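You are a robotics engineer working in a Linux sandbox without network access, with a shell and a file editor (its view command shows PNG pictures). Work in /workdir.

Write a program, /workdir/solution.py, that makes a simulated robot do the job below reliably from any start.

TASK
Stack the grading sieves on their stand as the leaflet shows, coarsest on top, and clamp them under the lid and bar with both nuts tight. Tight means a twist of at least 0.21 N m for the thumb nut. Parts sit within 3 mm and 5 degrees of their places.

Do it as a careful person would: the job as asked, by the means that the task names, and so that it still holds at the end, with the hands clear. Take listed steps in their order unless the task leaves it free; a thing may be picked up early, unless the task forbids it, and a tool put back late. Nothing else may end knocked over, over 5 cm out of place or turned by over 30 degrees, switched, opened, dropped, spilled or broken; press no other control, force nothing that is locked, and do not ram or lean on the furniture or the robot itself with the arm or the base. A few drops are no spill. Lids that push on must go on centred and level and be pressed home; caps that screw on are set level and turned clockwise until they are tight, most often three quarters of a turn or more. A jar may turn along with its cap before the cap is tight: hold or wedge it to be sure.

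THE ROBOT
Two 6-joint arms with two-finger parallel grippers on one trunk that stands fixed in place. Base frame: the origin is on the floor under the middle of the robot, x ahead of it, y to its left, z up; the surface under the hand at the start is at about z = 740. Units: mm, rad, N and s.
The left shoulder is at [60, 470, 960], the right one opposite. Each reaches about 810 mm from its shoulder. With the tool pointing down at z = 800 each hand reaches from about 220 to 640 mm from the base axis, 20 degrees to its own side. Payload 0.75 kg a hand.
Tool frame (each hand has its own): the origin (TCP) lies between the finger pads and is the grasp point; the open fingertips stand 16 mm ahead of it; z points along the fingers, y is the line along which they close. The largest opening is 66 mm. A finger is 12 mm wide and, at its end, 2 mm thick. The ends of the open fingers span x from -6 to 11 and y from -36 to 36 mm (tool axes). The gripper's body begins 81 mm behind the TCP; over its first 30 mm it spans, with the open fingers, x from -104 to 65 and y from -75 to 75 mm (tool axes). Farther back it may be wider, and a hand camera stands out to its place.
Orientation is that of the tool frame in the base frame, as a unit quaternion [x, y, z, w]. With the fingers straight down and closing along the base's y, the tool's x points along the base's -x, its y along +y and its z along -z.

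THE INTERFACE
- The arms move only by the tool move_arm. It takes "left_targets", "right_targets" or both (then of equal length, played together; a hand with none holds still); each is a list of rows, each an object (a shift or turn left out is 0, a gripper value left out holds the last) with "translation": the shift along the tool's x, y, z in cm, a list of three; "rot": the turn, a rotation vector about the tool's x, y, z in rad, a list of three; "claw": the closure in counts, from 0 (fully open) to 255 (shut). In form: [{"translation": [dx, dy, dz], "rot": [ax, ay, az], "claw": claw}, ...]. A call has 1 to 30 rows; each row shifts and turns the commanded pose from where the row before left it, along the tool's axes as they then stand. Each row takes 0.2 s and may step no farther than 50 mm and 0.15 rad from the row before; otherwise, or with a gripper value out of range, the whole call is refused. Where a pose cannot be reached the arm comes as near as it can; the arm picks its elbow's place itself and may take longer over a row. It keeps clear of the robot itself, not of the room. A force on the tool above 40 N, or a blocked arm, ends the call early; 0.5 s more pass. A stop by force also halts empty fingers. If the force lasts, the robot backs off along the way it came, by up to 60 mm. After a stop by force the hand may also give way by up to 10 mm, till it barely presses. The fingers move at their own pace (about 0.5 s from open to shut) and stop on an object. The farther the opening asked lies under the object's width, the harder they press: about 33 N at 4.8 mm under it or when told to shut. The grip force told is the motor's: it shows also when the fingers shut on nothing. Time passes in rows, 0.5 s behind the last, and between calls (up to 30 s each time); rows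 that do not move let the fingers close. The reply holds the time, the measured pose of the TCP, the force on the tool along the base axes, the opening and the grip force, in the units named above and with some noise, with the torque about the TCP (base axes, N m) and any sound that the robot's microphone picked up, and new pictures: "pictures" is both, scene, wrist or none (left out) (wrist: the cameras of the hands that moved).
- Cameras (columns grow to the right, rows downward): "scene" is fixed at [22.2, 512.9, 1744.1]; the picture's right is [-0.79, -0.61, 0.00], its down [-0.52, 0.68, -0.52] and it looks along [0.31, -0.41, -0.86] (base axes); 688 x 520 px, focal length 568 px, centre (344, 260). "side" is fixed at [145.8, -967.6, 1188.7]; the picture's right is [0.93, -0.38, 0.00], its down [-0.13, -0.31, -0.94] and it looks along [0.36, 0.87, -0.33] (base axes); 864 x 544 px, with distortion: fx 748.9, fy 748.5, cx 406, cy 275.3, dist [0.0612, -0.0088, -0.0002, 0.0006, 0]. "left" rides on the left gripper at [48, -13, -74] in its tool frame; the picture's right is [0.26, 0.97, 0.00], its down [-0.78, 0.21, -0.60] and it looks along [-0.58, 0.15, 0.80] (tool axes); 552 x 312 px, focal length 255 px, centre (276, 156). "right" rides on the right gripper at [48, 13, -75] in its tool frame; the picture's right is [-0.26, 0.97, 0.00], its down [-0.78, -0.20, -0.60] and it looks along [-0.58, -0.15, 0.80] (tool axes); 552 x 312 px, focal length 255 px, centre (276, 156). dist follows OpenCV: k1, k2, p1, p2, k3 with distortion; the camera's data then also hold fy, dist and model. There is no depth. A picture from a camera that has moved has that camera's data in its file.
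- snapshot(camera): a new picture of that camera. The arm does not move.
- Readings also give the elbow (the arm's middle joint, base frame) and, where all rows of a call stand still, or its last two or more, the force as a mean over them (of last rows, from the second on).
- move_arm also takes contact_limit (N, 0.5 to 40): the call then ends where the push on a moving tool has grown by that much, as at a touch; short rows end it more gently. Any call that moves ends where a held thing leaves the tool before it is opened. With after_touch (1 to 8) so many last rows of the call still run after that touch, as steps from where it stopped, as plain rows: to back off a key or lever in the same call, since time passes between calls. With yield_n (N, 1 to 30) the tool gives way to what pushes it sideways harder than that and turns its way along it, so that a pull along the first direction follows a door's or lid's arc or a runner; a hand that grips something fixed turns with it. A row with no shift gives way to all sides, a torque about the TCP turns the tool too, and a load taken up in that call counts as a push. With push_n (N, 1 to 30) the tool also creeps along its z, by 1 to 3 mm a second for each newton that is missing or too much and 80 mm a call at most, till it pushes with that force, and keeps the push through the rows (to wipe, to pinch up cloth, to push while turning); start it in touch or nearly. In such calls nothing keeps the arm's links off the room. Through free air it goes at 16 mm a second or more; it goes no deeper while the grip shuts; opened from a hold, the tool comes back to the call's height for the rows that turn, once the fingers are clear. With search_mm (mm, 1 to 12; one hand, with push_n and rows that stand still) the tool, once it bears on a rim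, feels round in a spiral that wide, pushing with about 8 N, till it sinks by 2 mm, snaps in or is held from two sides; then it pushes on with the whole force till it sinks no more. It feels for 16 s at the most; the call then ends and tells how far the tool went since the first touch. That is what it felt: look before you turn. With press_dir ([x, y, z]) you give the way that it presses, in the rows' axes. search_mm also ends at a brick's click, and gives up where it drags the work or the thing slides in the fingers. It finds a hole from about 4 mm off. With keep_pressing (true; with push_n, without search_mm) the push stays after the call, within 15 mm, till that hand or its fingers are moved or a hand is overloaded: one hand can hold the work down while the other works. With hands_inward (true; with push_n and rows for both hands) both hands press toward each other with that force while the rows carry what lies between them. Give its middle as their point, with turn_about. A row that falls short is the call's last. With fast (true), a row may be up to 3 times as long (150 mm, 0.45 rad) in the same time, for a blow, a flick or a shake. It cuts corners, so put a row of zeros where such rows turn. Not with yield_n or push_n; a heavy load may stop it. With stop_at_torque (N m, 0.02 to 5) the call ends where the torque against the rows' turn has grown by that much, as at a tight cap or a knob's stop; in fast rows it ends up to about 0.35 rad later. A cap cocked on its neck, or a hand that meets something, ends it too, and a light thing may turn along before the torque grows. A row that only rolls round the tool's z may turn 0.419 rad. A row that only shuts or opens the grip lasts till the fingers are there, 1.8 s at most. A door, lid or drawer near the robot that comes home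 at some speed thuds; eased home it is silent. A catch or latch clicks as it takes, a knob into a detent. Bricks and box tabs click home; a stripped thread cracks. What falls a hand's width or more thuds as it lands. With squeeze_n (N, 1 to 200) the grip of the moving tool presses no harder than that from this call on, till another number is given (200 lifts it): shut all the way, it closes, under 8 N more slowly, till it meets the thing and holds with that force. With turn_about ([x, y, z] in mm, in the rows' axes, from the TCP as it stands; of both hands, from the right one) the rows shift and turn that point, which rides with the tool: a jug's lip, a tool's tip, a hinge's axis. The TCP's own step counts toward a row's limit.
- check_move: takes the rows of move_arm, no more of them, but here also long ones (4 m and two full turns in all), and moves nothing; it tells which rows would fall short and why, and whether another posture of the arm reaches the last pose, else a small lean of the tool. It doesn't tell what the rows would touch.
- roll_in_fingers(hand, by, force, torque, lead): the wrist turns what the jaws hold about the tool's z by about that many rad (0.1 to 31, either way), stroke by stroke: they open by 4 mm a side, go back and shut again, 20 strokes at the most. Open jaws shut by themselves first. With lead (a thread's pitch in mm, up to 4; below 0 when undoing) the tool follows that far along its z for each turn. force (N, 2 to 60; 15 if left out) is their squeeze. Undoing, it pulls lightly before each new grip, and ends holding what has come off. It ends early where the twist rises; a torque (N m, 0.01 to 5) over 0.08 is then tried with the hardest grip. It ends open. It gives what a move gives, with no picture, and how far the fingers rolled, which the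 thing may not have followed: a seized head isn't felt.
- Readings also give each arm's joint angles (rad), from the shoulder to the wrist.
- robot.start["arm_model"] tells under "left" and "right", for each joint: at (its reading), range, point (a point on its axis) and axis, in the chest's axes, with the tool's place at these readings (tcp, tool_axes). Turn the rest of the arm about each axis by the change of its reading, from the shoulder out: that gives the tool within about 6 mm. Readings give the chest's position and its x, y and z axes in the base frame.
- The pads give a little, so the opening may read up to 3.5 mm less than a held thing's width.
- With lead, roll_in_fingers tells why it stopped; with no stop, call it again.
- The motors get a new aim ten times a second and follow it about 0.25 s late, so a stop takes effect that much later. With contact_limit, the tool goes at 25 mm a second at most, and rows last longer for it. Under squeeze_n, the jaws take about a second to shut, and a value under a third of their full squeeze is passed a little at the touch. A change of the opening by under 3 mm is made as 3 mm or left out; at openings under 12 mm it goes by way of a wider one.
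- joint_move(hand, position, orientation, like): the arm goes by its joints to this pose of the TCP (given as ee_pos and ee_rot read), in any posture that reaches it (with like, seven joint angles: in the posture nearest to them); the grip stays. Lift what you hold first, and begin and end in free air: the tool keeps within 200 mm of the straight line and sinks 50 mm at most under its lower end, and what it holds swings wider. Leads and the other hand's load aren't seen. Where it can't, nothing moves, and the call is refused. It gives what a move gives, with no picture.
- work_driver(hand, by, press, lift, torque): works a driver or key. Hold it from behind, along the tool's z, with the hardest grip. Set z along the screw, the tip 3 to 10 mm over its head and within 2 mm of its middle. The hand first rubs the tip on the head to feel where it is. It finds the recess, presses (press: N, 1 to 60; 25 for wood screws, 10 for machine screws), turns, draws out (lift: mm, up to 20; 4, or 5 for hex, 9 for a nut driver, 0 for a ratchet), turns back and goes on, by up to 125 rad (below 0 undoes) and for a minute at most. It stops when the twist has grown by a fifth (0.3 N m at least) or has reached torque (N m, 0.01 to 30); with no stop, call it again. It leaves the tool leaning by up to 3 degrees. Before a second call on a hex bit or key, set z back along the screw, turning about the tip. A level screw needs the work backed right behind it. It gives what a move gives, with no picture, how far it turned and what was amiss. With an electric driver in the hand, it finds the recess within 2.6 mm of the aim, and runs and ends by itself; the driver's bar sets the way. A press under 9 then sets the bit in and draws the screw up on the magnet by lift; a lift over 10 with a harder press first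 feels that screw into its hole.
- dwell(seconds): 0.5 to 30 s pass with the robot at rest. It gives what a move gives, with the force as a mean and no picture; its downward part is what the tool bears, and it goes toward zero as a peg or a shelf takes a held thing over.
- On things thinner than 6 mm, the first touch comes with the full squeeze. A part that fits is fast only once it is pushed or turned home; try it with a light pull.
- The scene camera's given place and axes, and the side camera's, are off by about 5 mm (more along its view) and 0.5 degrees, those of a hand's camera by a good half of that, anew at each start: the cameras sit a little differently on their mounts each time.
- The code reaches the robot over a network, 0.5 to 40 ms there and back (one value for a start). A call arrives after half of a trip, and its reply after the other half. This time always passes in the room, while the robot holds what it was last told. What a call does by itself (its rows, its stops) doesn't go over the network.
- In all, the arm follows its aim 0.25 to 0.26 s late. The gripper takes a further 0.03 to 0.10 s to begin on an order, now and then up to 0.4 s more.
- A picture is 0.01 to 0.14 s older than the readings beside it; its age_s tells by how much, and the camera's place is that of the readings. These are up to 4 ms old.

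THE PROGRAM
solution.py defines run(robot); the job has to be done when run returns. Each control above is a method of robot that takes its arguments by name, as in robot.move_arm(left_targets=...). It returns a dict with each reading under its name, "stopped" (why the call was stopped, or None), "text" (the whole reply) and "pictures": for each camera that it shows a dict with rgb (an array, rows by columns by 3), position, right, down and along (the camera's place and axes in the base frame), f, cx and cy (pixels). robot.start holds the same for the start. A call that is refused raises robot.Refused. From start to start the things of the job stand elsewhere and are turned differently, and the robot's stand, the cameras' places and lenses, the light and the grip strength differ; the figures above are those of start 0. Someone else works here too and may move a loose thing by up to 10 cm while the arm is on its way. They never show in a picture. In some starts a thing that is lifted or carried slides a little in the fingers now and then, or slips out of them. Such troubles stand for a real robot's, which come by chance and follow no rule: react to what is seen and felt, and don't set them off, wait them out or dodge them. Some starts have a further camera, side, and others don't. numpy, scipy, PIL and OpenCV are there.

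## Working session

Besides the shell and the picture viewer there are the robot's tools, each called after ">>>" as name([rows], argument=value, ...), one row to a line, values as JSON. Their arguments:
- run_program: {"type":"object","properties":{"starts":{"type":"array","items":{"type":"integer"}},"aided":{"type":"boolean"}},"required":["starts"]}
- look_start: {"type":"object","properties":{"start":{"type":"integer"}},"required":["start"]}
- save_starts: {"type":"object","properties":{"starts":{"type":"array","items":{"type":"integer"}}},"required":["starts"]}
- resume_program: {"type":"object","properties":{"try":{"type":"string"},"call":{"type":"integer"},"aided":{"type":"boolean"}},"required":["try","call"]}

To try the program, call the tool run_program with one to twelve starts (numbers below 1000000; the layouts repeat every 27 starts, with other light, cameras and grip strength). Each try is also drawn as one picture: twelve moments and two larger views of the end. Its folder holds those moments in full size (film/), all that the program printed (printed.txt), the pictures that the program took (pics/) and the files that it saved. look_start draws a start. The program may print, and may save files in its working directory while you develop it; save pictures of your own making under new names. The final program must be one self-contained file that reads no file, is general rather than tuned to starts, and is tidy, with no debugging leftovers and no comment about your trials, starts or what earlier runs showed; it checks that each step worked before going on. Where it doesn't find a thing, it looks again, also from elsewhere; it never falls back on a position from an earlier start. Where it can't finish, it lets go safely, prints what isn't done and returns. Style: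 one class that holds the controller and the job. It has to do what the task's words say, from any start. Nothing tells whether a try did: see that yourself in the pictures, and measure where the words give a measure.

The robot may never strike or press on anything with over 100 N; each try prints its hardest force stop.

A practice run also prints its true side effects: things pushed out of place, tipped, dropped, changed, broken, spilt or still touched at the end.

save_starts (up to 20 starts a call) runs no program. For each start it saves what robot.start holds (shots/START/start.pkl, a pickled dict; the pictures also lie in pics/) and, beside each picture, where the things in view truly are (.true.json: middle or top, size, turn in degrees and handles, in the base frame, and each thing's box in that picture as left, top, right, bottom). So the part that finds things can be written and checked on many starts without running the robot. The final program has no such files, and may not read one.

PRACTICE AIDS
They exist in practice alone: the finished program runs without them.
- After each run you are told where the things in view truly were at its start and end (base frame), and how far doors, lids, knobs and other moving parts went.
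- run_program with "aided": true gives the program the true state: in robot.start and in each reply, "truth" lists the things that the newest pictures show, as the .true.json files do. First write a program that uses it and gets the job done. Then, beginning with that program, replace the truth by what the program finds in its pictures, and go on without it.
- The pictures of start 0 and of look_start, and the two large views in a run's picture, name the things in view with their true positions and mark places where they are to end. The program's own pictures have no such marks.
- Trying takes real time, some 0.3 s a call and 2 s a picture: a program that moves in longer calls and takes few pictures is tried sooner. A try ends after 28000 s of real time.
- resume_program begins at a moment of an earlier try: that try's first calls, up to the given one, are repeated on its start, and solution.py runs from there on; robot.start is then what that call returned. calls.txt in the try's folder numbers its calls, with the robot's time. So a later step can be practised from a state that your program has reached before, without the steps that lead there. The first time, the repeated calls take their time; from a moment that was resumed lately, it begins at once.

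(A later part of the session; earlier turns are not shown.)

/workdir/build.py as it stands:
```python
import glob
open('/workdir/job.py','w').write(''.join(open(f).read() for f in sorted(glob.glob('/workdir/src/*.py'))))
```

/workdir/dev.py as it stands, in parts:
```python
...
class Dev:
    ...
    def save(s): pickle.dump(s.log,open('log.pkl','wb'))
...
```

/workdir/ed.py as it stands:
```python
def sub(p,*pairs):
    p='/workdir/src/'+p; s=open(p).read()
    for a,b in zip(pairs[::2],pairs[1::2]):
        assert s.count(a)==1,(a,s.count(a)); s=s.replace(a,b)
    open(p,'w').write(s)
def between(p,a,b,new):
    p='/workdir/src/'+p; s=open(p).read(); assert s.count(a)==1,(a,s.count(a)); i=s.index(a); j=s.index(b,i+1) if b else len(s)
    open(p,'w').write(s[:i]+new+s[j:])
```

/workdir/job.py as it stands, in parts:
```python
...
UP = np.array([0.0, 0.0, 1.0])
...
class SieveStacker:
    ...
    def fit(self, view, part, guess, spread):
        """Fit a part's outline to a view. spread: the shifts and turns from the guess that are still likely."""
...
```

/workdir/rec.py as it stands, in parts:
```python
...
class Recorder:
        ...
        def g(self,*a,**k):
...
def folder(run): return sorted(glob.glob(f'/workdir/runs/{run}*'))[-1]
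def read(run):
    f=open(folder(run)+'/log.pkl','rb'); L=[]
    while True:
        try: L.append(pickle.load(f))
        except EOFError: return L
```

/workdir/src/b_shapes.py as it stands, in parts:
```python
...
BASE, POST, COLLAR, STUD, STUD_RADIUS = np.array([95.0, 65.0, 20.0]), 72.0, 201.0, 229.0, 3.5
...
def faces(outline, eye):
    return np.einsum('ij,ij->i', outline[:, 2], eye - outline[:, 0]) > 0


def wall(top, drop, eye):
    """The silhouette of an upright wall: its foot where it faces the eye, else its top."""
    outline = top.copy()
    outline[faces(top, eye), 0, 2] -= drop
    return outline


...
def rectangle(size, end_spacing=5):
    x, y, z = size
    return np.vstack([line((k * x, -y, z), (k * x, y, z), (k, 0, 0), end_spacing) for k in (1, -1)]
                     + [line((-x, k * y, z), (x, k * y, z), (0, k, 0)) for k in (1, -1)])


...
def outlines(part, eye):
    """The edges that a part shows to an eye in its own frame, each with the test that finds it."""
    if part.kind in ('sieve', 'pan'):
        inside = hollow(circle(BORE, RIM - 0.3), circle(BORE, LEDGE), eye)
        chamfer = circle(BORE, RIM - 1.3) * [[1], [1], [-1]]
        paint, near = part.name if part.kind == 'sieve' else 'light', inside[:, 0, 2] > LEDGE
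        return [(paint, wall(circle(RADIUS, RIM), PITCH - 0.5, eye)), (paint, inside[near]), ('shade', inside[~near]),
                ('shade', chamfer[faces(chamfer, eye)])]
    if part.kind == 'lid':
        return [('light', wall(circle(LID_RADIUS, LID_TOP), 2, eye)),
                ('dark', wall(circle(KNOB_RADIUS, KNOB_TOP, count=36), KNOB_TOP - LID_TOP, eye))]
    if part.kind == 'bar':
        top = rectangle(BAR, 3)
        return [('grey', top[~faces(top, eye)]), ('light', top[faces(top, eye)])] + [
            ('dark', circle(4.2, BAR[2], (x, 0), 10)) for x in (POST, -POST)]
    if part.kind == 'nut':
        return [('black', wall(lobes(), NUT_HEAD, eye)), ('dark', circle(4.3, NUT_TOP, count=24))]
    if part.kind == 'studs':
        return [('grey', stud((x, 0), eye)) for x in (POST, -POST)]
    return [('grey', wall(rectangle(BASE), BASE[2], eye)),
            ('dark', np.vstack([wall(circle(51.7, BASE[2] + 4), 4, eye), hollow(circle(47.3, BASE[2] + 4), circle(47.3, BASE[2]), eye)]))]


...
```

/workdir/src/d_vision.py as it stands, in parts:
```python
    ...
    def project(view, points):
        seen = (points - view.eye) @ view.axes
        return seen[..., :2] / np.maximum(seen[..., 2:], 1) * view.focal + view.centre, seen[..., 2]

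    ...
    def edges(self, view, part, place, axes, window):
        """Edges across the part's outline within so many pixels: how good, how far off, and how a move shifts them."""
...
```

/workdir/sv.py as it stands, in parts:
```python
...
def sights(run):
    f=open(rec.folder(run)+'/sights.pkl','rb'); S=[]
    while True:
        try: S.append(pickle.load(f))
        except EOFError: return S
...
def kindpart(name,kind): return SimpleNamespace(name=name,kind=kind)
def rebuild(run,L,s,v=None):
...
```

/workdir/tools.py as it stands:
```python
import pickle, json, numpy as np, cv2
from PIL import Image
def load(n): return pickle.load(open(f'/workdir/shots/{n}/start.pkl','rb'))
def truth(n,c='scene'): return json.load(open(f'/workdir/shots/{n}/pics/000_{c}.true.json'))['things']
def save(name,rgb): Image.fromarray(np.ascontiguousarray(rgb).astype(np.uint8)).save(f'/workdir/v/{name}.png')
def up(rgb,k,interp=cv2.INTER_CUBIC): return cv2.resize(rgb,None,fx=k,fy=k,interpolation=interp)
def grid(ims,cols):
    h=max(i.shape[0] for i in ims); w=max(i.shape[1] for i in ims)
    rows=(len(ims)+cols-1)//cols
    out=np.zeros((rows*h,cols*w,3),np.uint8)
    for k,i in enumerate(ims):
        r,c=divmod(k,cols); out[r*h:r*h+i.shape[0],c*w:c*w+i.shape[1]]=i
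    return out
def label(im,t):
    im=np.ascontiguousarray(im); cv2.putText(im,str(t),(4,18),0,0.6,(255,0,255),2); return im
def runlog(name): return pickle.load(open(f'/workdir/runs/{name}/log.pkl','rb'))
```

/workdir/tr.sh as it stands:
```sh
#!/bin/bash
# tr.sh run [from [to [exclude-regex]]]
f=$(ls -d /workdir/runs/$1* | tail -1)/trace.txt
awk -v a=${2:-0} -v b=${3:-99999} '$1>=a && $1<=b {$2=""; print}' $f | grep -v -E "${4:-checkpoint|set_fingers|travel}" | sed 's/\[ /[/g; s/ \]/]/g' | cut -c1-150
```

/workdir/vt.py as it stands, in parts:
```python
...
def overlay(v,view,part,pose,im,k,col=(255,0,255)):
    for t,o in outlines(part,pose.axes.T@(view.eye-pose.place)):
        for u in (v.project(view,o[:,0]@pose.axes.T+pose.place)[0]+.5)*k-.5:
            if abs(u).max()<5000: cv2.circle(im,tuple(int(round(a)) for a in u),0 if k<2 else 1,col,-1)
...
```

```bash
cd /workdir; for s in 1 2 5 6 8 10 11; do echo "== $s"; grep -E "sight stand" runs/021_start$s/trace.txt | cut -c1-150 | awk '{$2="";print}' | tail -7; done; python sv.py 021_start6 2 0 123 128 ; cp v/a.png v/b.png
```

```text
== 1
159  sight stand [401.7 26.8 735.7] d[ 0.5 0.1 -0.8] t0.2 y56.4 m0.81 s0.72 err[ 1.9 0.5 -3.8] T0/-123.0
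171  sight stand [392.6 29.7 736.5] d[-1.2 0.6 -3.5] t0.2 y50.9 m0.76 s0.69 err[ 3. -0.4 -3. ] T0/-129.0
178  sight stand [394.1 32.2 735.1] d[ 1.5 2.5 -1.4] t0.7 y50.9 m0.73 s0.44 err[ 4.5 3.6 -4.4] T0/-129.0
200  sight stand [393.8 32.2 734.1] d[-0.3 -0.1 -1. ] t0.6 y50.9 m0.76 s0.43 err[ 3.6 3.4 -5.4] T0/-129.0
308  sight stand [393.5 33.6 735. ] d[-0.3 1.5 0.9] t0.6 y50.9 m0.77 s0.44 err[ 2.3 4.9 -4.5] T0/-130.0
402  sight stand [393.8 33.6 735.6] d[ 0.3 -0.1 0.6] t0.6 y50.8 m0.78 s0.44 err[ 2.4 4.7 -3.9] T0/-130.0
497  sight stand [393.5 33. 734.6] d[-0.3 -0.5 -1. ] t0.8 y50.8 m0.77 s0.44 err[ 2.1 4.5 -4.9] T0/-130.0
== 2
123  sight stand [433.2 -24.8 737.6] d[-0.8 -4.3 0.5] t0.4 y43.7 m0.78 s0.68 err[-4.1 -4.1 -1.9] T0/-135.0
135  sight stand [405.9 15.4 739. ] d[-2.9 2.2 -1. ] t0.2 y73.4 m0.82 s0.71 err[-4.7 -2.8 -0.5] T0/-105.0
148  sight stand [407.1 15. 735.8] d[ 1.2 -0.4 -3.2] t0.2 y72.8 m0.74 s0.46 err[-4.9 0.3 -3.7] T0/-107.0
239  sight stand NONE
244  sight stand NONE
249  sight stand NONE
255  sight stand NONE
== 5
148  sight stand [458.3 -19.3 735.5] d[ 1. -4. -1.8] t0.2 y31.6 m0.76 s0.67 err[ 6.3 2.1 -4. ] T0/31.0
160  sight stand [432.5 29.4 736.6] d[-0.5 0.5 -3.4] t0.1 y65.5 m0.80 s0.71 err[ 5.6 2.4 -2.9] T0/66.0
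165  sight stand [431.2 32.8 737.4] d[-1.3 3.4 0.8] t0.2 y66.2 m0.82 s0.75 err[ 3.9 5.6 -2.1] T0/66.0
177  sight stand [416.3 5.2 737.2] d[-4.1 0.9 -2.8] t0.2 y65.3 m0.74 s0.67 err[ 3.2 4.8 -2.3] T0/65.0
182  sight stand [417.1 3. 736.3] d[ 0.9 -2.1 -0.8] t0.2 y64.2 m0.76 s0.67 err[ 4. 2.7 -3.2] T0/65.0
194  sight stand [401.7 20.4 738.9] d[-0.4 0.3 -1.1] t0.2 y79.4 m0.81 s0.72 err[ 4.9 2.1 -0.6] T0/80.0
201  sight stand [400.8 21.9 739.1] d[-0.9 1.4 0.2] t0.2 y80.3 m0.72 s0.46 err[ 4. 3.5 -0.4] T0/80.0
== 6
218  sight stand [401.4 24.7 736.4] d[ 0.7 -1.7 0.5] t0.5 y61.6 m0.72 s0.44 err[-3.7 -3.5 -3.1] T0/-118.0
313  sight stand [404.8 20.9 736.1] d[ 3.4 -3.8 -0.2] t0.2 y61.8 m0.68 s0.41 err[-3.6 -3.2 -3.4] T0/-118.0
393  sight stand [407.5 24. 735.8] d[ 2.7 3.1 -0.3] t0.1 y62.0 m0.81 s0.75 err[-0.4 -0. -3.7] T0/-118.0
405  sight stand [401.8 19.1 736.8] d[ 1.4 1.7 -3.2] t0.1 y59.2 m0.85 s0.82 err[-0.1 1. -2.7] T0/-121.0
410  sight stand [401.3 14.6 738.1] d[-0.5 -4.5 1.4] t0.1 y58.1 m0.80 s0.72 err[-0.6 -3.5 -1.4] T0/-121.0
422  sight stand [389.1 31. 738.3] d[-2. 1.3 -1.7] t0.2 y70.6 m0.76 s0.67 err[-1.6 -3.4 -1.2] T0/-108.0
427  sight stand [387.8 29.9 736.9] d[-1.4 -1.1 -1.4] t0.4 y71.2 m0.69 s0.40 err[-3.8 -4.7 -2.6] T0/-108.0
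== 8
87  sight stand [514.2 -19.2 734.9] d[ 2.4 -2.9 -4.7] t0.4 y87.8 m0.85 s0.79 err[ 10. -11.5 -4.6] T0/-91.0
99  sight stand [437.2 24.2 735.7] d[ 6.4 2.2 -4.3] t0.2 y133.6 m0.82 s0.82 err[ 10.2 -10.4 -3.8] T0/-45.0
104  sight stand [435.2 28.4 736.5] d[-2. 4.2 0.8] t0.2 y134.7 m0.80 s0.72 err[ 8. -6.2 -3. ] T0/-45.0
116  sight stand [409. -9.2 737.1] d[-1.7 -0.2 -2.9] t0.2 y104.7 m0.90 s0.78 err[ 8.1 -4.7 -2.4] T0/-75.0
121  sight stand [409.6 -10.2 737.5] d[ 0.6 -1. 0.4] t0.6 y104.2 m0.81 s0.51 err[ 8.1 -5. -2. ] T0/-75.0
== 10
70  sight stand [490.7 25.7 737.5] d[-0.1 1.2 -2.4] t0.2 y46.9 m0.87 s0.81 err[ 6.6 3.1 -2. ] T0/-133.0
82  sight stand [429.4 -12.3 735.9] d[ 7.4 -6.2 -4.1] t0.3 y32.4 m0.90 s0.90 err[ 7.3 2.3 -3.6] T0/-148.0
87  sight stand [428.6 -15.1 736.1] d[-0.8 -2.8 0.2] t0.2 y31.8 m0.79 s0.69 err[ 6.4 -0.7 -3.4] T0/-148.0
99  sight stand [407.9 27.2 737.1] d[-2.3 1.3 -2.9] t0.2 y61.7 m0.79 s0.68 err[ 6.6 0.2 -2.4] T0/-118.0
106  sight stand [407.7 30.7 734.9] d[-0.2 3.5 -2.2] t0.7 y62.2 m0.77 s0.44 err[ 5.9 4.9 -4.7] T0/-118.0
192  sight stand [406.6 27.7 737.9] d[-1.1 -3. 3.1] t0.0 y62.2 m0.73 s0.39 err[ 5.6 0.7 -1.6] T0/-118.0
== 11
123  sight stand [447.5 163.7 735.2] d[-0.8 4. -0.2] t0.6 y64.4 m0.64 s0.28 err[-2.8 12.7 -4.3] T0/-117.0
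144  sight stand [451. 154.8 731.5] d[ 3.5 -8.9 -3.7] t0.2 y64.2 m0.64 s0.31 err[ 0.3 2.4 -8. ] T0/-117.0
157  sight stand [452.4 154.4 731.5] d[ 1.4 -0.4 0. ] t0.2 y64.0 m0.62 s0.28 err[ 1.9 2.3 -8. ] T0/-117.0
190  sight stand NONE
196  sight stand NONE
202  sight stand NONE
208  sight stand NONE
```

View /workdir/v/b.png

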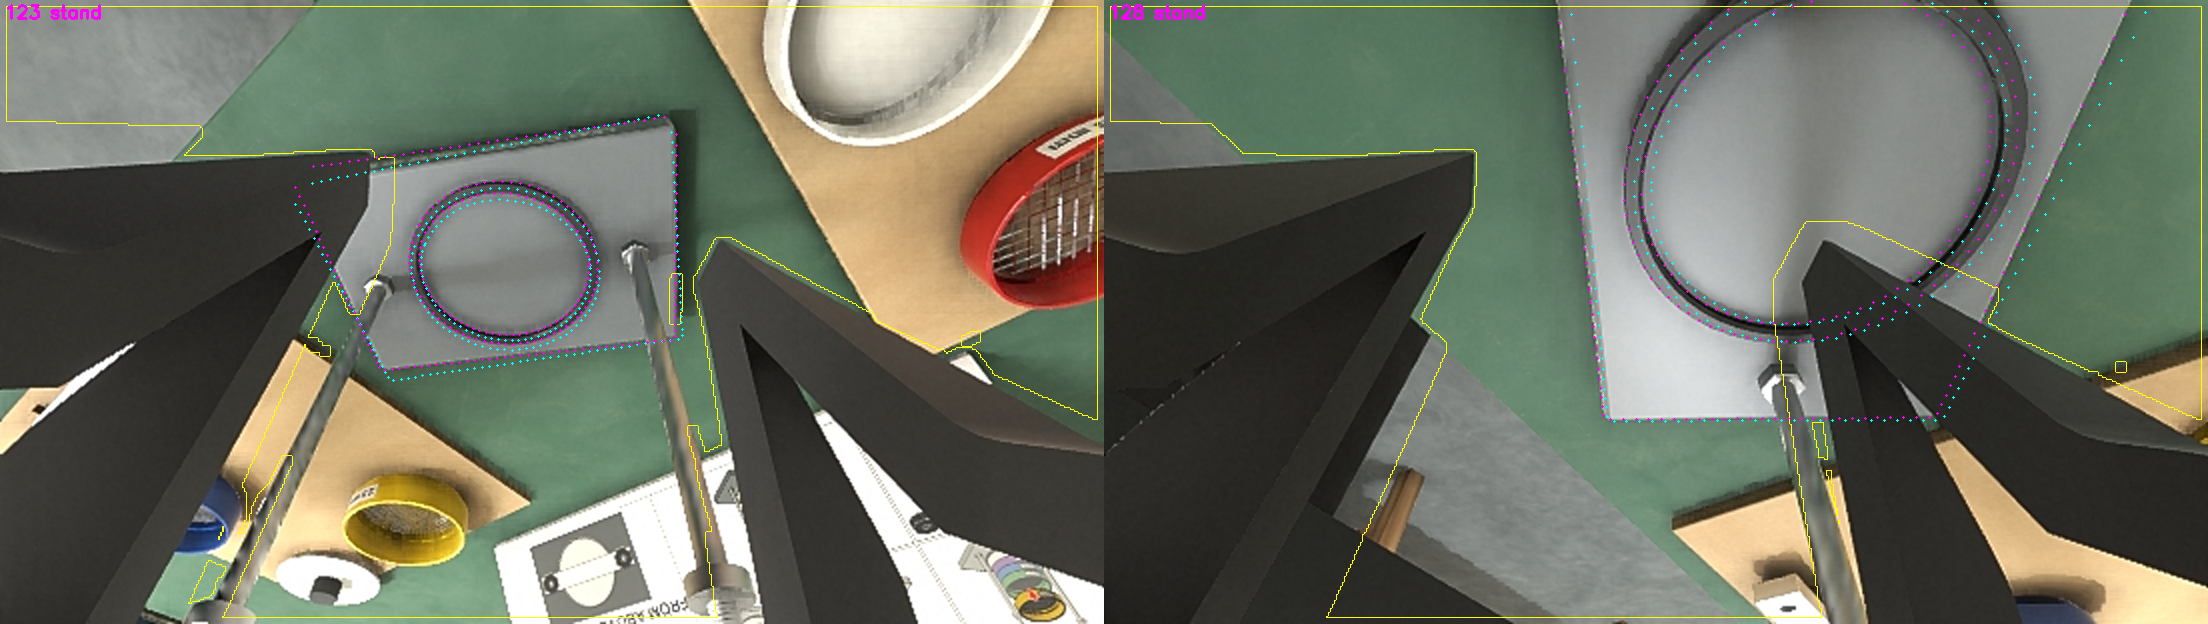

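```bash
cd /workdir; python - <<'E'
import rec
L=rec.read('021_start7')
print([t for t in L[0][2]['truth'] if 'stand' in t['name']][0])
E
cat > t22.py <<'E'
from vt import *
import sv
# separate fits of base and ring
import builtins
orig=outlines
def only(k):
    def f(part,eye):
        o=orig(part,eye); return [o[k]] if part.kind=='stand' else o
    return f
for run,calls in (('021_start6',(123,128,218,427)),('021_start1',(171,178,200)),('021_start2',(135,148)),('021_start5',(194,201)),('021_start8',(116,121)),('021_start10',(99,106))):
    L=rec.read(run); S=sv.sights(run)
    for n in calls:
        s=[s for s in S if s[0]==n and s[1]=='stand'][-1]; v,w=sv.rebuild(run,L,s); part=sv.kindpart('stand','stand'); g=SimpleNamespace(place=s[7][0],axes=s[7][1]); out=[]
        T=[t for t in w.truth if 'stand' in t['name']][0]['centre']
        for k in (0,1):
            globals()['outlines']=only(k); g2=g
            for it in range(2): f=v.fit(w,part,g2,(4,4,6,.003,.003,.02)); g2=f
            out.append(f)
        print(run[4:],n,'dist %.0f'%np.linalg.norm(w.eye-g.place),*['%s m%.2f'%(f.place+114.5*UP-T,f.match) for f in out],'ring-base',out[1].place-out[0].place)
E
python t22.py
```

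```text
{'name': 'sieve stand', 'centre': [647.0, 113.0, 854.0], 'size': [190.0, 130.0, 229.0], 'yaw': -98.0, 'tilt': 0, 'foot_top_z': [740.0, 969.0]}
start6 123 dist 305 [-0.3 -3.9 -1.9] m0.78 [-0.3 -3.9 -1.9] m0.78 ring-base [0. 0. 0.]
start6 128 dist 171 [-3.6 -4.  -3.8] m0.71 [-3.6 -4.  -3.8] m0.71 ring-base [0. 0. 0.]
start6 218 dist 172 [-2.7 -3.3 -3.1] m0.71 [-2.7 -3.3 -3.1] m0.71 ring-base [0. 0. 0.]
start6 427 dist 172 [-3.3 -4.4 -2.7] m0.71 [-3.3 -4.4 -2.7] m0.71 ring-base [0. 0. 0.]Traceback (most recent call last):
  File "/workdir/t22.py", line 13, in <module>
    s=[s for s in S if s[0]==n and s[1]=='stand'][-1]; v,w=sv.rebuild(run,L,s); part=sv.kindpart('stand','stand'); g=SimpleNamespace(place=s[7][0],axes=s[7][1]); out=[]
      ~~~~~~~~~~~~~~~~~~~~~~~~~~~~~~~~~~~~~~~~~~~^^^^
IndexError: list index out of range
```

```bash
cd /workdir; sed -i "s|^def folder(run): .*|def folder(run): return f'/workdir/runs/{run}' if os.path.isdir(f'/workdir/runs/{run}') else sorted(glob.glob(f'/workdir/runs/{run}*'))[-1]|" rec.py
sed -i 's#^f=.*#d=/workdir/runs/$1; [ -d $d ] || d=$(ls -d /workdir/runs/$1* | tail -1); f=$d/trace.txt#' tr.sh
sed -i "s/globals()\['outlines'\]=only(k)/type(v).edges.__globals__['outlines']=only(k)/" t22.py; python t22.py
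```

```text
start6 123 dist 305 [ 3.  -4.4 -7.5] m0.88 [-0.8 -3.2 -0.6] m0.97 ring-base [-3.8  1.2  6.9]
start6 128 dist 171 [-2.9 -2.9 -3.6] m0.98 [-2.6 -2.5 -0.9] m0.83 ring-base [0.3 0.4 2.6]
start6 218 dist 172 [-2.2 -2.4 -2.9] m0.98 [-1.6 -1.6 -0.1] m0.81 ring-base [0.5 0.9 2.9]
start6 427 dist 172 [-3.  -3.5 -2.4] m0.98 [-2.7 -2.9  0.3] m0.84 ring-base [0.3 0.6 2.8]
start1 171 dist 307 [ 6.6 -1.8 -8.7] m0.97 [ 2.2  0.4 -1.6] m0.97 ring-base [-4.4  2.1  7.1]
start1 178 dist 175 [ 3.2  1.2 -3.6] m0.97 [ 2.1 -0.  -0.8] m0.71 ring-base [-1.1 -1.2  2.8]
start1 200 dist 171 [ 2.7  1.  -4.5] m0.98 [ 1.9  0.  -1.7] m0.74 ring-base [-0.8 -1.   2.7]
start2 135 dist 307 [-1.9 -3.  -6.6] m0.87 [-5.4 -2.3  0.2] m0.97 ring-base [-3.5  0.7  6.8]
start2 148 dist 182 [-5.1 -0.6 -3.6] m1.00 [-5.2 -1.2 -1.2] m0.87 ring-base [-0.  -0.6  2.5]
start5 194 dist 309 [ 6.7  2.2 -5. ] m0.84 [4.  2.9 1.1] m0.90 ring-base [-2.8  0.7  6.1]
start5 201 dist 173 [ 3.5  3.9 -2.5] m0.97 [ 3.6  3.8 -0.2] m0.90 ring-base [ 0.1 -0.1  2.3]
start8 116 dist 309 [10.1 -5.  -6.8] m0.83 [ 7.8 -5.4 -1.9] m1.00 ring-base [-2.3 -0.3  4.9]
start8 121 dist 173 [ 8.  -4.9 -4.2] m1.00 [ 8.5 -6.3 -1.6] m0.88 ring-base [ 0.5 -1.4  2.6]
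start10 99 dist 311 [ 8.8 -0.6 -5. ] m0.91 [5.7 1.1 0.2] m0.81 ring-base [-3.1  1.8  5.3]
start10 106 dist 172 [ 6.   2.6 -4. ] m0.98 [ 5.2  1.1 -1. ] m0.83 ring-base [-0.8 -1.5  3. ]
```

```bash
cd /workdir; cat > t23.py <<'E'
from vt import *
import sv
orig=outlines; ims=[]
for run,n,box in (('021_start8',116,None),('021_start10',99,None),('021_start8',121,None)):
    L=rec.read(run); S=sv.sights(run)
    s=[s for s in S if s[0]==n and s[1]=='stand'][-1]; v,w=sv.rebuild(run,L,s); part=sv.kindpart('stand','stand'); g=SimpleNamespace(place=s[7][0],axes=s[7][1])
    G=type(v).edges.__globals__; G['outlines']=lambda p,e:[orig(p,e)[1]]
    for it in range(2): g=v.fit(w,part,g,(4,4,6,.003,.003,.02))
    G['outlines']=orig
    k=5; im=up(w.raw,k,cv2.INTER_CUBIC).copy(); overlay(v,w,part,g,im,k); u=(v.project(w,g.place+20*UP)[0]*k).astype(int)
    x0=max(u[0]-560,0); y0=max(u[1]-380,0); ims.append(im[y0:y0+760,x0:x0+1120])
save('a',grid(ims[:2],2))
E
python t23.py
```

```text
(no output)
```

View /workdir/v/a.png

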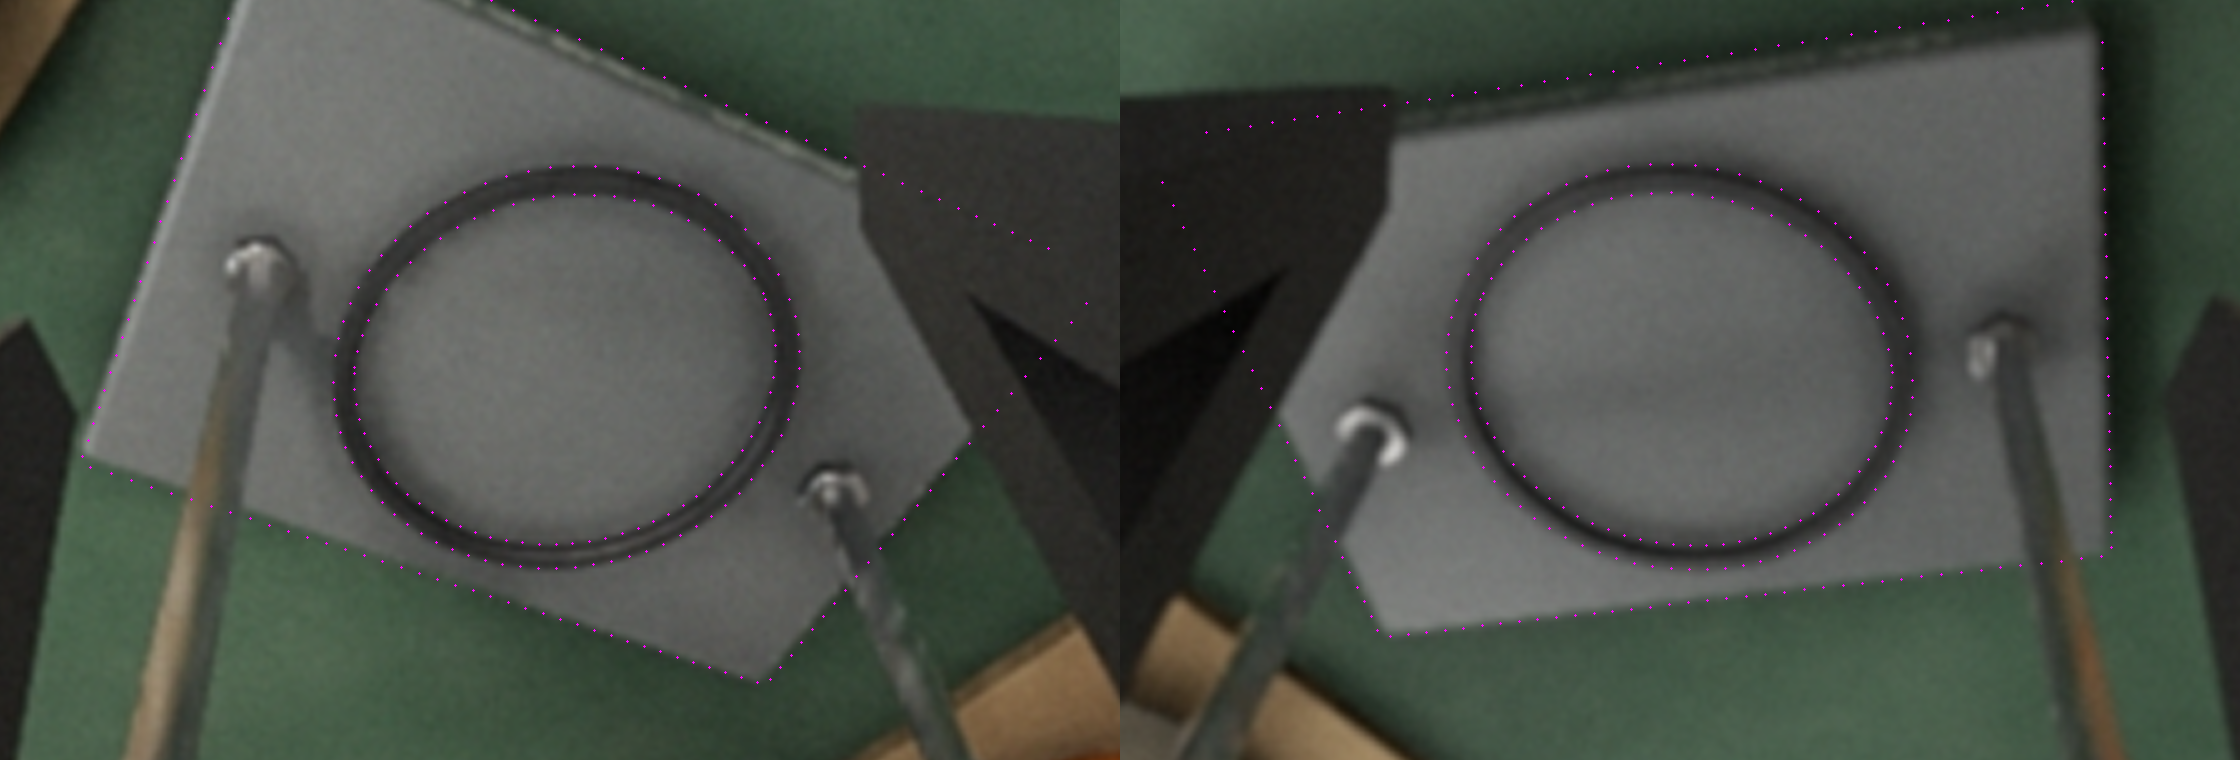

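```bash
cd /workdir; cat > /tmp/e.py <<'E'
import sys; sys.path.insert(0,'/workdir')
from ed import *
sub('b_shapes.py',"""    return [('grey', wall(rectangle(BASE), BASE[2], eye)),
""","""    top = rectangle(BASE - [1, 1, 0])
    return [('grey', top[~faces(top, eye)]), ('light', top[faces(top, eye)]),
""")
E
python /tmp/e.py; python build.py; sed -i "s/return \[o\[k\]\] if/return [o[:2],o[2:]][k] if/" t22.py; python t22.py
cat > rel.py <<'E'
"relative errors support vs held part, attempts per mount"
import re,sys,glob,numpy as np
np.set_printoptions(suppress=True,precision=1)
def vec(l,key): 
    m=re.search(key+r'\[([^\]]*)\]',l); return np.array(m.group(1).split(),float) if m else None
for d in sorted(glob.glob(f'/workdir/runs/{sys.argv[1]}*')):
    rows=[]; cur=None
    for l in open(d+'/trace.txt'):
        w=l.split()[2:]
        if not w: continue
        if w[0]=='see_support': cur=dict(name=w[1],arm=re.search(r'plan\((\w).* lean (\S+)',l).groups(),sup=None,held=None,n=0,ph=0,go=0,call=l.split()[0]); rows.append(cur)
        if cur is None: continue
        if w[0]=='take': cur['ph']=1
        if w[0] in('nest','slip_on'): cur['ph']=2; cur['go']+=1
        if w[0]=='sight' and w[1]!='studs' and vec(l,'err') is not None:
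            if cur['ph']==0: cur['sup']=vec(l,'err')
            if cur['ph']==2 and cur['held'] is None: cur['held']=vec(l,'err')
        if w[0]=='settle' and cur['ph']==2: cur['n']+=1
        if w[0]=='tighten': cur=None
    print(d.split('/')[-1])
    for r in rows:
        if r['held'] is not None and r['sup'] is not None and (len(sys.argv)<3 or re.search(sys.argv[2],r['name'])): print('  ',r['call'],r['name'],*r['arm'],'rel',r['sup']-r['held'],'tries',r['n'],'rounds',r['go'])
E
python rel.py 021
```

```text
start6 123 dist 305 [-1.8 -2.2 -0.3] m0.97 [-0.8 -3.2 -0.6] m0.97 ring-base [ 1.  -1.  -0.3]
start6 128 dist 171 [-2.8 -1.4 -1.5] m0.98 [-2.6 -2.5 -0.9] m0.83 ring-base [ 0.3 -1.1  0.5]
start6 218 dist 172 [-2.1 -1.  -0.9] m0.98 [-1.6 -1.6 -0.1] m0.81 ring-base [ 0.5 -0.6  0.8]
start6 427 dist 172 [-3.1 -2.1 -0.4] m0.96 [-2.7 -2.9  0.3] m0.84 ring-base [ 0.4 -0.8  0.7]
start1 171 dist 307 [-6.3  4.   7.5] m0.89 [ 2.2  0.4 -1.6] m0.97 ring-base [ 8.5 -3.7 -9.1]
start1 178 dist 175 [ 1.7  0.7 -1.6] m0.97 [ 2.1 -0.  -0.8] m0.71 ring-base [ 0.4 -0.8  0.8]
start1 200 dist 171 [ 1.2  0.6 -2.6] m0.96 [ 1.9  0.  -1.7] m0.74 ring-base [ 0.7 -0.6  0.8]
start2 135 dist 307 [-6.1 -1.2  0.4] m0.94 [-5.4 -2.3  0.2] m0.97 ring-base [ 0.7 -1.1 -0.3]
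start2 148 dist 182 [-6.2 -1.7 -1.5] m0.98 [-5.2 -1.2 -1.2] m0.87 ring-base [1.  0.5 0.3]
start5 194 dist 309 [3.8 3.8 0.6] m0.96 [4.  2.9 1.1] m0.90 ring-base [ 0.2 -0.9  0.5]
start5 201 dist 173 [ 2.6  2.5 -0.4] m0.97 [ 3.6  3.8 -0.2] m0.90 ring-base [1.  1.3 0.3]
start8 116 dist 309 [ 1.9 -8.1  5.4] m0.85 [ 7.8 -5.4 -1.9] m1.00 ring-base [ 5.9  2.7 -7.3]
start8 121 dist 173 [ 7.7 -6.6 -2. ] m1.00 [ 8.5 -6.3 -1.6] m0.88 ring-base [0.7 0.3 0.4]
start10 99 dist 311 [5.6 1.5 0.4] m0.93 [5.7 1.1 0.2] m0.81 ring-base [ 0.2 -0.4 -0.2]
start10 106 dist 172 [ 4.5  1.7 -2. ] m0.96 [ 5.2  1.1 -1. ] m0.83 ring-base [ 0.7 -0.7  1. ]
021_start1
   195 pan r 10 rel [ 3.3  3.  -4.6] tries 9 rounds 1
   303 pan r 10 rel [ 2.2  4.  -3.8] tries 9 rounds 1
   397 pan r 10 rel [ 3.2  4.5 -2.6] tries 9 rounds 1
   492 pan r 10 rel [ 1.5  3.7 -3.7] tries 8 rounds 1
021_start10
   99 pan r 10 rel [ 1.6  4.9 -3.2] tries 8 rounds 1
   187 pan r 10 rel [ 1.9  0.1 -1.6] tries 2 rounds 1
   223 purple l 0 rel [1.  0.2 2.1] tries 1 rounds 1
   253 blue r 10 rel [ 0.6 -0.8  0.4] tries 1 rounds 1
   282 green l 0 rel [ 0.8 -1.2  1.6] tries 1 rounds 1
   316 yellow r 10 rel [ 1.1 -0.4  2.1] tries 2 rounds 1
   357 orange l 0 rel [-0.1 -0.2  1.9] tries 1 rounds 1
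   387 red l 0 rel [0.6 0.8 0.8] tries 1 rounds 1
   443 lid r 20 rel [-0.7 -0.9  0.9] tries 4 rounds 2
   488 bar r 20 rel [-0.1 -1.2  1.4] tries 1 rounds 1
   518 first l 20 rel [-0.3  1.   2.3] tries 4 rounds 1
   633 first r 0 rel [-1.1  0.6  4.3] tries 1 rounds 1
021_start11
021_start2
   142 pan r 0 rel [ 0.8  2.5 -3.1] tries 9 rounds 1
021_start3
021_start4
021_start5
   194 pan r 0 rel [0.8 0.7 0. ] tries 1 rounds 1
   228 purple l 0 rel [0.  0.7 0.7] tries 1 rounds 1
   257 blue r 0 rel [ 0.8 -0.3  1.4] tries 1 rounds 1
   292 green l -30 rel [ 0.1 -0.7  0.9] tries 1 rounds 1
   329 yellow r 0 rel [ 0.8 -0.1  0.4] tries 1 rounds 1
   359 orange l 0 rel [-1.2 -0.8  0.9] tries 1 rounds 1
   388 red l 0 rel [ 1.2 -3.9 -1.4] tries 5 rounds 1
   448 lid r 20 rel [-0.3  0.2  1.8] tries 1 rounds 1
   486 bar r 20 rel [ 0.1 -2.2  2.1] tries 1 rounds 1
   515 first l 0 rel [-0.3 -0.4  0.4] tries 1 rounds 1
021_start6
   123 pan l 0 rel [-1.1 -3.  -3.9] tries 9 rounds 1
   213 pan l 0 rel [-1.4 -3.4 -2.5] tries 9 rounds 1
   308 pan l 0 rel [-0.9 -2.4 -2.6] tries 13 rounds 1
   422 pan l 0 rel [-0.9 -4.3 -1.9] tries 9 rounds 1
021_start7
021_start8
   116 pan r 0 rel [ 1.3  1.8 -0.2] tries 1 rounds 1
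   142 purple l 0 rel [ 0.7 -0.4  1. ] tries 1 rounds 1
   173 blue r 0 rel [-1.2 -0.2  0.2] tries 1 rounds 1
   208 green l 10 rel [-0.1  0.9  0.7] tries 1 rounds 1
   239 yellow r 0 rel [-0.3 -0.5  0.1] tries 1 rounds 1
   276 orange l 10 rel [-0.3 -0.5  0.3] tries 2 rounds 1
   317 red l 0 rel [-0.1 -0.4  0.7] tries 1 rounds 1
   343 lid r 20 rel [ 0.8 -1.3  1.1] tries 2 rounds 1
   392 bar r 20 rel [0.3 0.4 2.5] tries 1 rounds 1
```

```bash
cd /workdir; cat > /tmp/e.py <<'E'
import sys; sys.path.insert(0,'/workdir')
from ed import *
sub('b_shapes.py',"[('grey', top[~faces(top, eye)]), ('light', top[faces(top, eye)]),\n            ('dark', np.vstack","[('grey', top[~faces(top, eye)]),\n            ('dark', np.vstack")
E
python /tmp/e.py; python build.py; ./tr.sh 021_start4 46 175 'checkpoint|set_fingers|travel|settle|sight (first|second)|held'; ./tr.sh 021_start1 178 190;  ./tr.sh 021_start10 99 175 | grep -B8 -m1 '!!'
```

```text
46  draw_stand
46  shift first nut left
46  take first nut plan(left lean 0 strain 1.2)
53  grasp first nut plan(left lean 0 strain 1.2) 45
60  set_down [300. 190. 740.]
64  let_go
67  see_stand left
70  sight stand [484.8 34.8 735.5] d[2.2 -1.1 -3.7] t0.3 y173.6 m0.83 s0.78 err[3.9 8.4 -4.] T0/-8.0
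70  pull
79  see_stand left
82  sight stand NONE
82  find stand
85  locate stand [418.6 50.9 740.] -> False
87  locate stand [418.6 50.9 740.] -> False
90  locate stand [418.6 50.9 740.] -> False
119  locate stand -> False
143  locate stand -> True
143  see_stand left
148  sight stand [423.4 47.9 735.4] d[2.3 -2.6 -2.3] t0.4 y171.1 m0.86 s0.79 err[4.8 6.6 -4.1] T0/-10.0
148  pull
157  see_stand left
160  sight stand [412.9 78. 735.8] d[0.4 3.8 -4.2] t0.2 y-170.3 m0.86 s0.76 err[2.3 6.1 -3.7] T0/8.0
160  see_stand left
163  sight stand [414. 77.6 736.3] d[1. -0.4 0.5] t0.4 y-170.3 m0.89 s0.80 err[3.7 6. -3.2] T0/8.0
163  pull
172  see_stand left
175  sight stand [401.3 107.3 735.8] d[-0. 4. -4.2] t0.2 y-149.8 m0.88 s0.78 err[3.6 5.5 -3.7] T0/29.0
175  mount pan
175  see_support pan plan(right lean -42 strain 5.2)
178  sight stand [394.1 32.2 735.1] d[1.5 2.5 -1.4] t0.7 y50.9 m0.73 s0.44 err[4.5 3.6 -4.4] T0/-129.0
178  take pan plan(right lean 10 strain 2.7)
181  sight pan [556.7 -208.7 748.3] d[0.3 0.6 0.3] t0.1 y-0.0 m0.82 s0.57 err[1.6 2.3 0.8] T0/-106.0
181  sight pan [556.8 -208.7 748.3] d[0.4 0.6 -0.1] t0.3 y-0.0 m0.83 s0.58 err[1.7 2.3 0.8] T0/-106.0
183  sight pan [556.1 -208.8 747.2] d[-0.6 -0.1 -0.8] t0.0 y0.0 m0.82 s0.52 err[1.1 2.2 -0.3] T0/-106.0
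183  sight pan [556.1 -208.8 747.2] d[-0.6 -0.2 -1.1] t0.1 y-0.0 m0.81 s0.52 err[1.1 2.2 -0.3] T0/-106.0
183  grasp pan plan(right lean 10 strain 2.7) 45
184  settle True 1 miss [-0.2 1.3 -0.5] [-0.2 -0.2 0.] F [0.4 0.8 2.6]
185  settle True 0 miss [-0.1 1. 1.5] [-0.2 -0.2 0.4] F [-12.4 -7.6 2.4]
188  sight pan [549.1 -209.9 790.1] d[-5.7 0.6 -0.4] t0.4 y-0.2 m0.75 s0.25 err[1.1 2. -0.5] T0/-113.0
188  held [8.9 -47.1 27.6] [-0.3 9.6 -0.4] w 1.0
188  bring pan
188  !! bring RuntimeError('the right arm cannot reach that far')
188  recover
188  set_aside
188  set_down [495. -230. 748.]
190  sight pan [493.4 -229.6 797.2] d[-0. 0.1 0.1] t0.1 y29.4 m0.79 s0.26 err[0.5 1.4 -0.3] T0/-83.0
190  sight pan [493.4 -229.5 797.3] d[-0. 0.2 0.3] t0.2 y29.4 m0.81 s0.27 err[0.4 1.4 -0.2] T0/-83.0
190  held [8.9 -47. 27.4] [-0.3 9.5 -0.4] w 1.0
```

```bash
cd /workdir; ./tr.sh 021_start2 120 166 'checkpoint|set_fingers|settle'; ./tr.sh 021_start2 219 240 'checkpoint|set_fingers|settle'
```

```text
122  travel left [360. 71.1 929.8] miss [3.2 1.3 0.2]
123  sight stand [433.2 -24.8 737.6] d[-0.8 -4.3 0.5] t0.4 y43.7 m0.78 s0.68 err[-4.1 -4.1 -1.9] T0/-135.0
123  pull
125  travel left [466.6 74. 815.1] miss [2.3 -0.6 0.9]
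132  see_stand left
134  travel left [340.7 101.4 928.7] miss [0.9 -0.2 1.3]
135  sight stand [405.9 15.4 739.] d[-2.9 2.2 -1.] t0.2 y73.4 m0.82 s0.71 err[-4.7 -2.8 -0.5] T0/-105.0
135  mount pan
135  see_support pan plan(right lean 0 strain 1.1)
136  travel left [302.5 406.2 1039.9] miss [-1.1 -0.9 0.1]
139  STOPPED stopped in row 17 (right hand): the force on the tool passed its limit at 49 N (the readings are from after the stop); the commanded pose
139  !! travel RuntimeError('the right arm met something on its way')
139  recover
142  draw_stand
142  mount pan
142  see_support pan plan(right lean 0 strain 1.1)
145  travel right [288.8 35.8 821.8] miss [2.5 0.8 1.6]
148  sight stand [407.1 15. 735.8] d[1.2 -0.4 -3.2] t0.2 y72.8 m0.74 s0.46 err[-4.9 0.3 -3.7] T0/-107.0
148  take pan plan(right lean 0 strain 1.1)
150  travel right [491.9 -277.2 857.7] miss [-0.1 1.8 0.2]
151  sight pan [528. -306.4 748.6] d[-0.1 -0.3 0.6] t0.1 y49.5 m0.83 s0.58 err[-6. -2.4 1.1] T0/163.0
151  sight pan [528.1 -306.3 748.6] d[0. -0.3 0.8] t0.5 y49.5 m0.82 s0.58 err[-5.9 -2.4 1.1] T0/163.0
153  sight pan [527.7 -306.2 747.8] d[-0.4 0.2 -0.2] t0.1 y49.5 m0.91 s0.62 err[-6.3 -2.2 0.3] T0/163.0
153  sight pan [527.7 -306.2 747.8] d[-0.3 0.2 -0.8] t0.3 y49.5 m0.91 s0.61 err[-6.3 -2.2 0.3] T0/163.0
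153  grasp pan plan(right lean 0 strain 1.1) 45
161  sight pan [525.7 -305.3 789.3] d[-0.8 -0.1 -0.4] t0.6 y49.6 m0.69 s0.32 err[-6.2 -2.3 -1.2] T1/162.0
161  held [0.2 -47.2 29.3] [0. -0.6 0.1] w 1.1
161  bring pan
163  travel right [279.3 40.4 812.2] miss [-0.6 1.4 2.]
164  sight pan [326.2 39.3 781.8] d[-0. -0.1 -0.1] t0.2 y88.5 m0.70 s0.33 err[-5.8 -2.6 -1.7] T0/-159.0
164  sight pan [326.2 39.3 781.8] d[-0. -0.1 -0.1] t0.2 y88.5 m0.67 s0.32 err[-5.8 -2.6 -1.7] T0/-159.0
164  held [0.2 -47.2 29.4] [-0. -0.5 0.1] w 1.1
166  nest pan [0. 0. 0.]
219  !! nest RuntimeError('the pan does not go into its seat')
219  recover
221  set_aside
221  set_down [525. -305. 748.]
223  travel right [490.6 -274.9 826.1] miss [-1. 0.9 1.2]
224  sight pan [524.9 -306.2 795.4] d[0. 0.1 0.] t0.3 y49.7 m0.66 s0.31 err[-6. -1.2 -1.1] T1/163.0
224  sight pan [524.9 -306.2 795.4] d[-0. 0.1 0.1] t0.4 y49.7 m0.64 s0.30 err[-6. -1.2 -1.1] T1/163.0
224  held [-0. -47.3 28.8] [0.4 -1.2 0.1] w 1.1
226  let_go
229  sight pan [526.4 -306.8 747.9] d[0.4 -0.3 -0.1] t0.2 y49.5 m0.91 s0.60 err[-5.6 -1.8 0.4] T0/163.0
229  sight pan [526.5 -306.8 747.9] d[0.5 -0.2 0.4] t0.4 y49.5 m0.90 s0.59 err[-5.6 -1.8 0.4] T0/163.0
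229  draw_stand
229  mount pan
229  see_support pan plan(right lean 0 strain 1.1)
231  STOPPED stopped in row 11 (right hand): the force on the tool passed its limit at 40 N (the readings are from after the stop); the commanded pose
231  !! travel RuntimeError('the right arm met something on its way')
231  recover
234  draw_stand
234  mount pan
234  see_support pan plan(right lean 0 strain 1.1)
237  travel right [336. 19.8 836.3] miss [-43.4 17.8 -16.5]
239  sight stand NONE
239  !! see_support RuntimeError('the stand is not at its place')
239  recover
240  draw_stand
240  mount pan
240  see_support pan plan(right lean 0 strain 1.1)
```

```bash
cd /workdir; cat > film.py <<'E'
"film.py run a b c ...: tiles of the film folder"
import sys,glob,cv2,numpy as np,rec
from tools import save,grid,label
fs=sorted(glob.glob(rec.folder(sys.argv[1])+'/film/*')); print([f.split('/')[-1] for f in fs])
if len(sys.argv)>2:
    ims=[label(cv2.resize(cv2.imread(fs[int(k)])[...,::-1],None,fx=1,fy=1).copy(),fs[int(k)].split('/')[-1]) for k in sys.argv[2:]]; save('a',grid(ims,2))
E
python film.py 021_start2; python - <<'E'
import rec,numpy as np
L=rec.read('021_start2')
for n in (138,139,230,231,232,233,234):
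    nm,k,r=L[n]; print(n,nm,len(k.get('right_targets',[])),r['right_ee_pos'],r['right_joint angles'],r['right_ft_force'],r['right_elbow'],r['stopped'] and r['stopped'][:90])
E
```

```text
['00_0s.png', '01_16s.png', '02_43s.png', '03_62s.png', '04_111s.png', '05_131s.png', '06_169s.png', '07_201s.png', '08_256s.png', '09_300s.png', '10_372s.png', '11_432s.png']
138 joint_move 0 [304.1, -401.7, 1037.1] [0.255, -0.37, 0.0, 2.023, 0.023, 1.452, 0.049] [1.1, 1.3, -0.7] [9.1, -483.0, 1261.3] None
139 move_arm 17 [368.9, -21.3, 900.0] [0.963, 0.674, 0.0, 1.093, 0.009, 1.292, -0.225] [0.3, 0.8, 5.7] [193.0, -277.9, 1157.0] stopped in row 17 (right hand): the force on the tool passed its limit at 49 N (the readin
230 move_arm 2 [494.6, -271.8, 808.7] [0.422, 0.614, 0.0, 1.529, 0.016, 0.979, -0.384] [2.9, 1.7, -4.6] [262.0, -378.9, 1170.8] None
231 move_arm 11 [399.5, -47.2, 810.7] [0.888, 0.822, 0.0, 1.124, 0.014, 1.183, -0.428] [8.7, 8.8, -2.0] [224.1, -267.8, 1120.0] stopped in row 11 (right hand): the force on the tool passed its limit at 40 N (the readin
232 move_arm 2 [396.8, -45.3, 810.8] [0.895, 0.822, 0.0, 1.124, 0.014, 1.182, -0.429] [7.0, 7.5, -1.6] [223.0, -266.9, 1121.0] None
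233 move_arm 4 [397.3, -40.9, 849.9] [0.901, 0.763, 0.0, 1.1, 0.014, 1.237, -0.431] [1.0, 1.2, -5.4] [216.0, -274.0, 1136.2] None
234 move_arm 7 [464.2, -56.3, 865.6] [0.792, 0.871, 0.0, 0.841, 0.016, 1.361, -0.555] [-12.3, -12.2, -1.5] [248.0, -278.9, 1107.1] None
```

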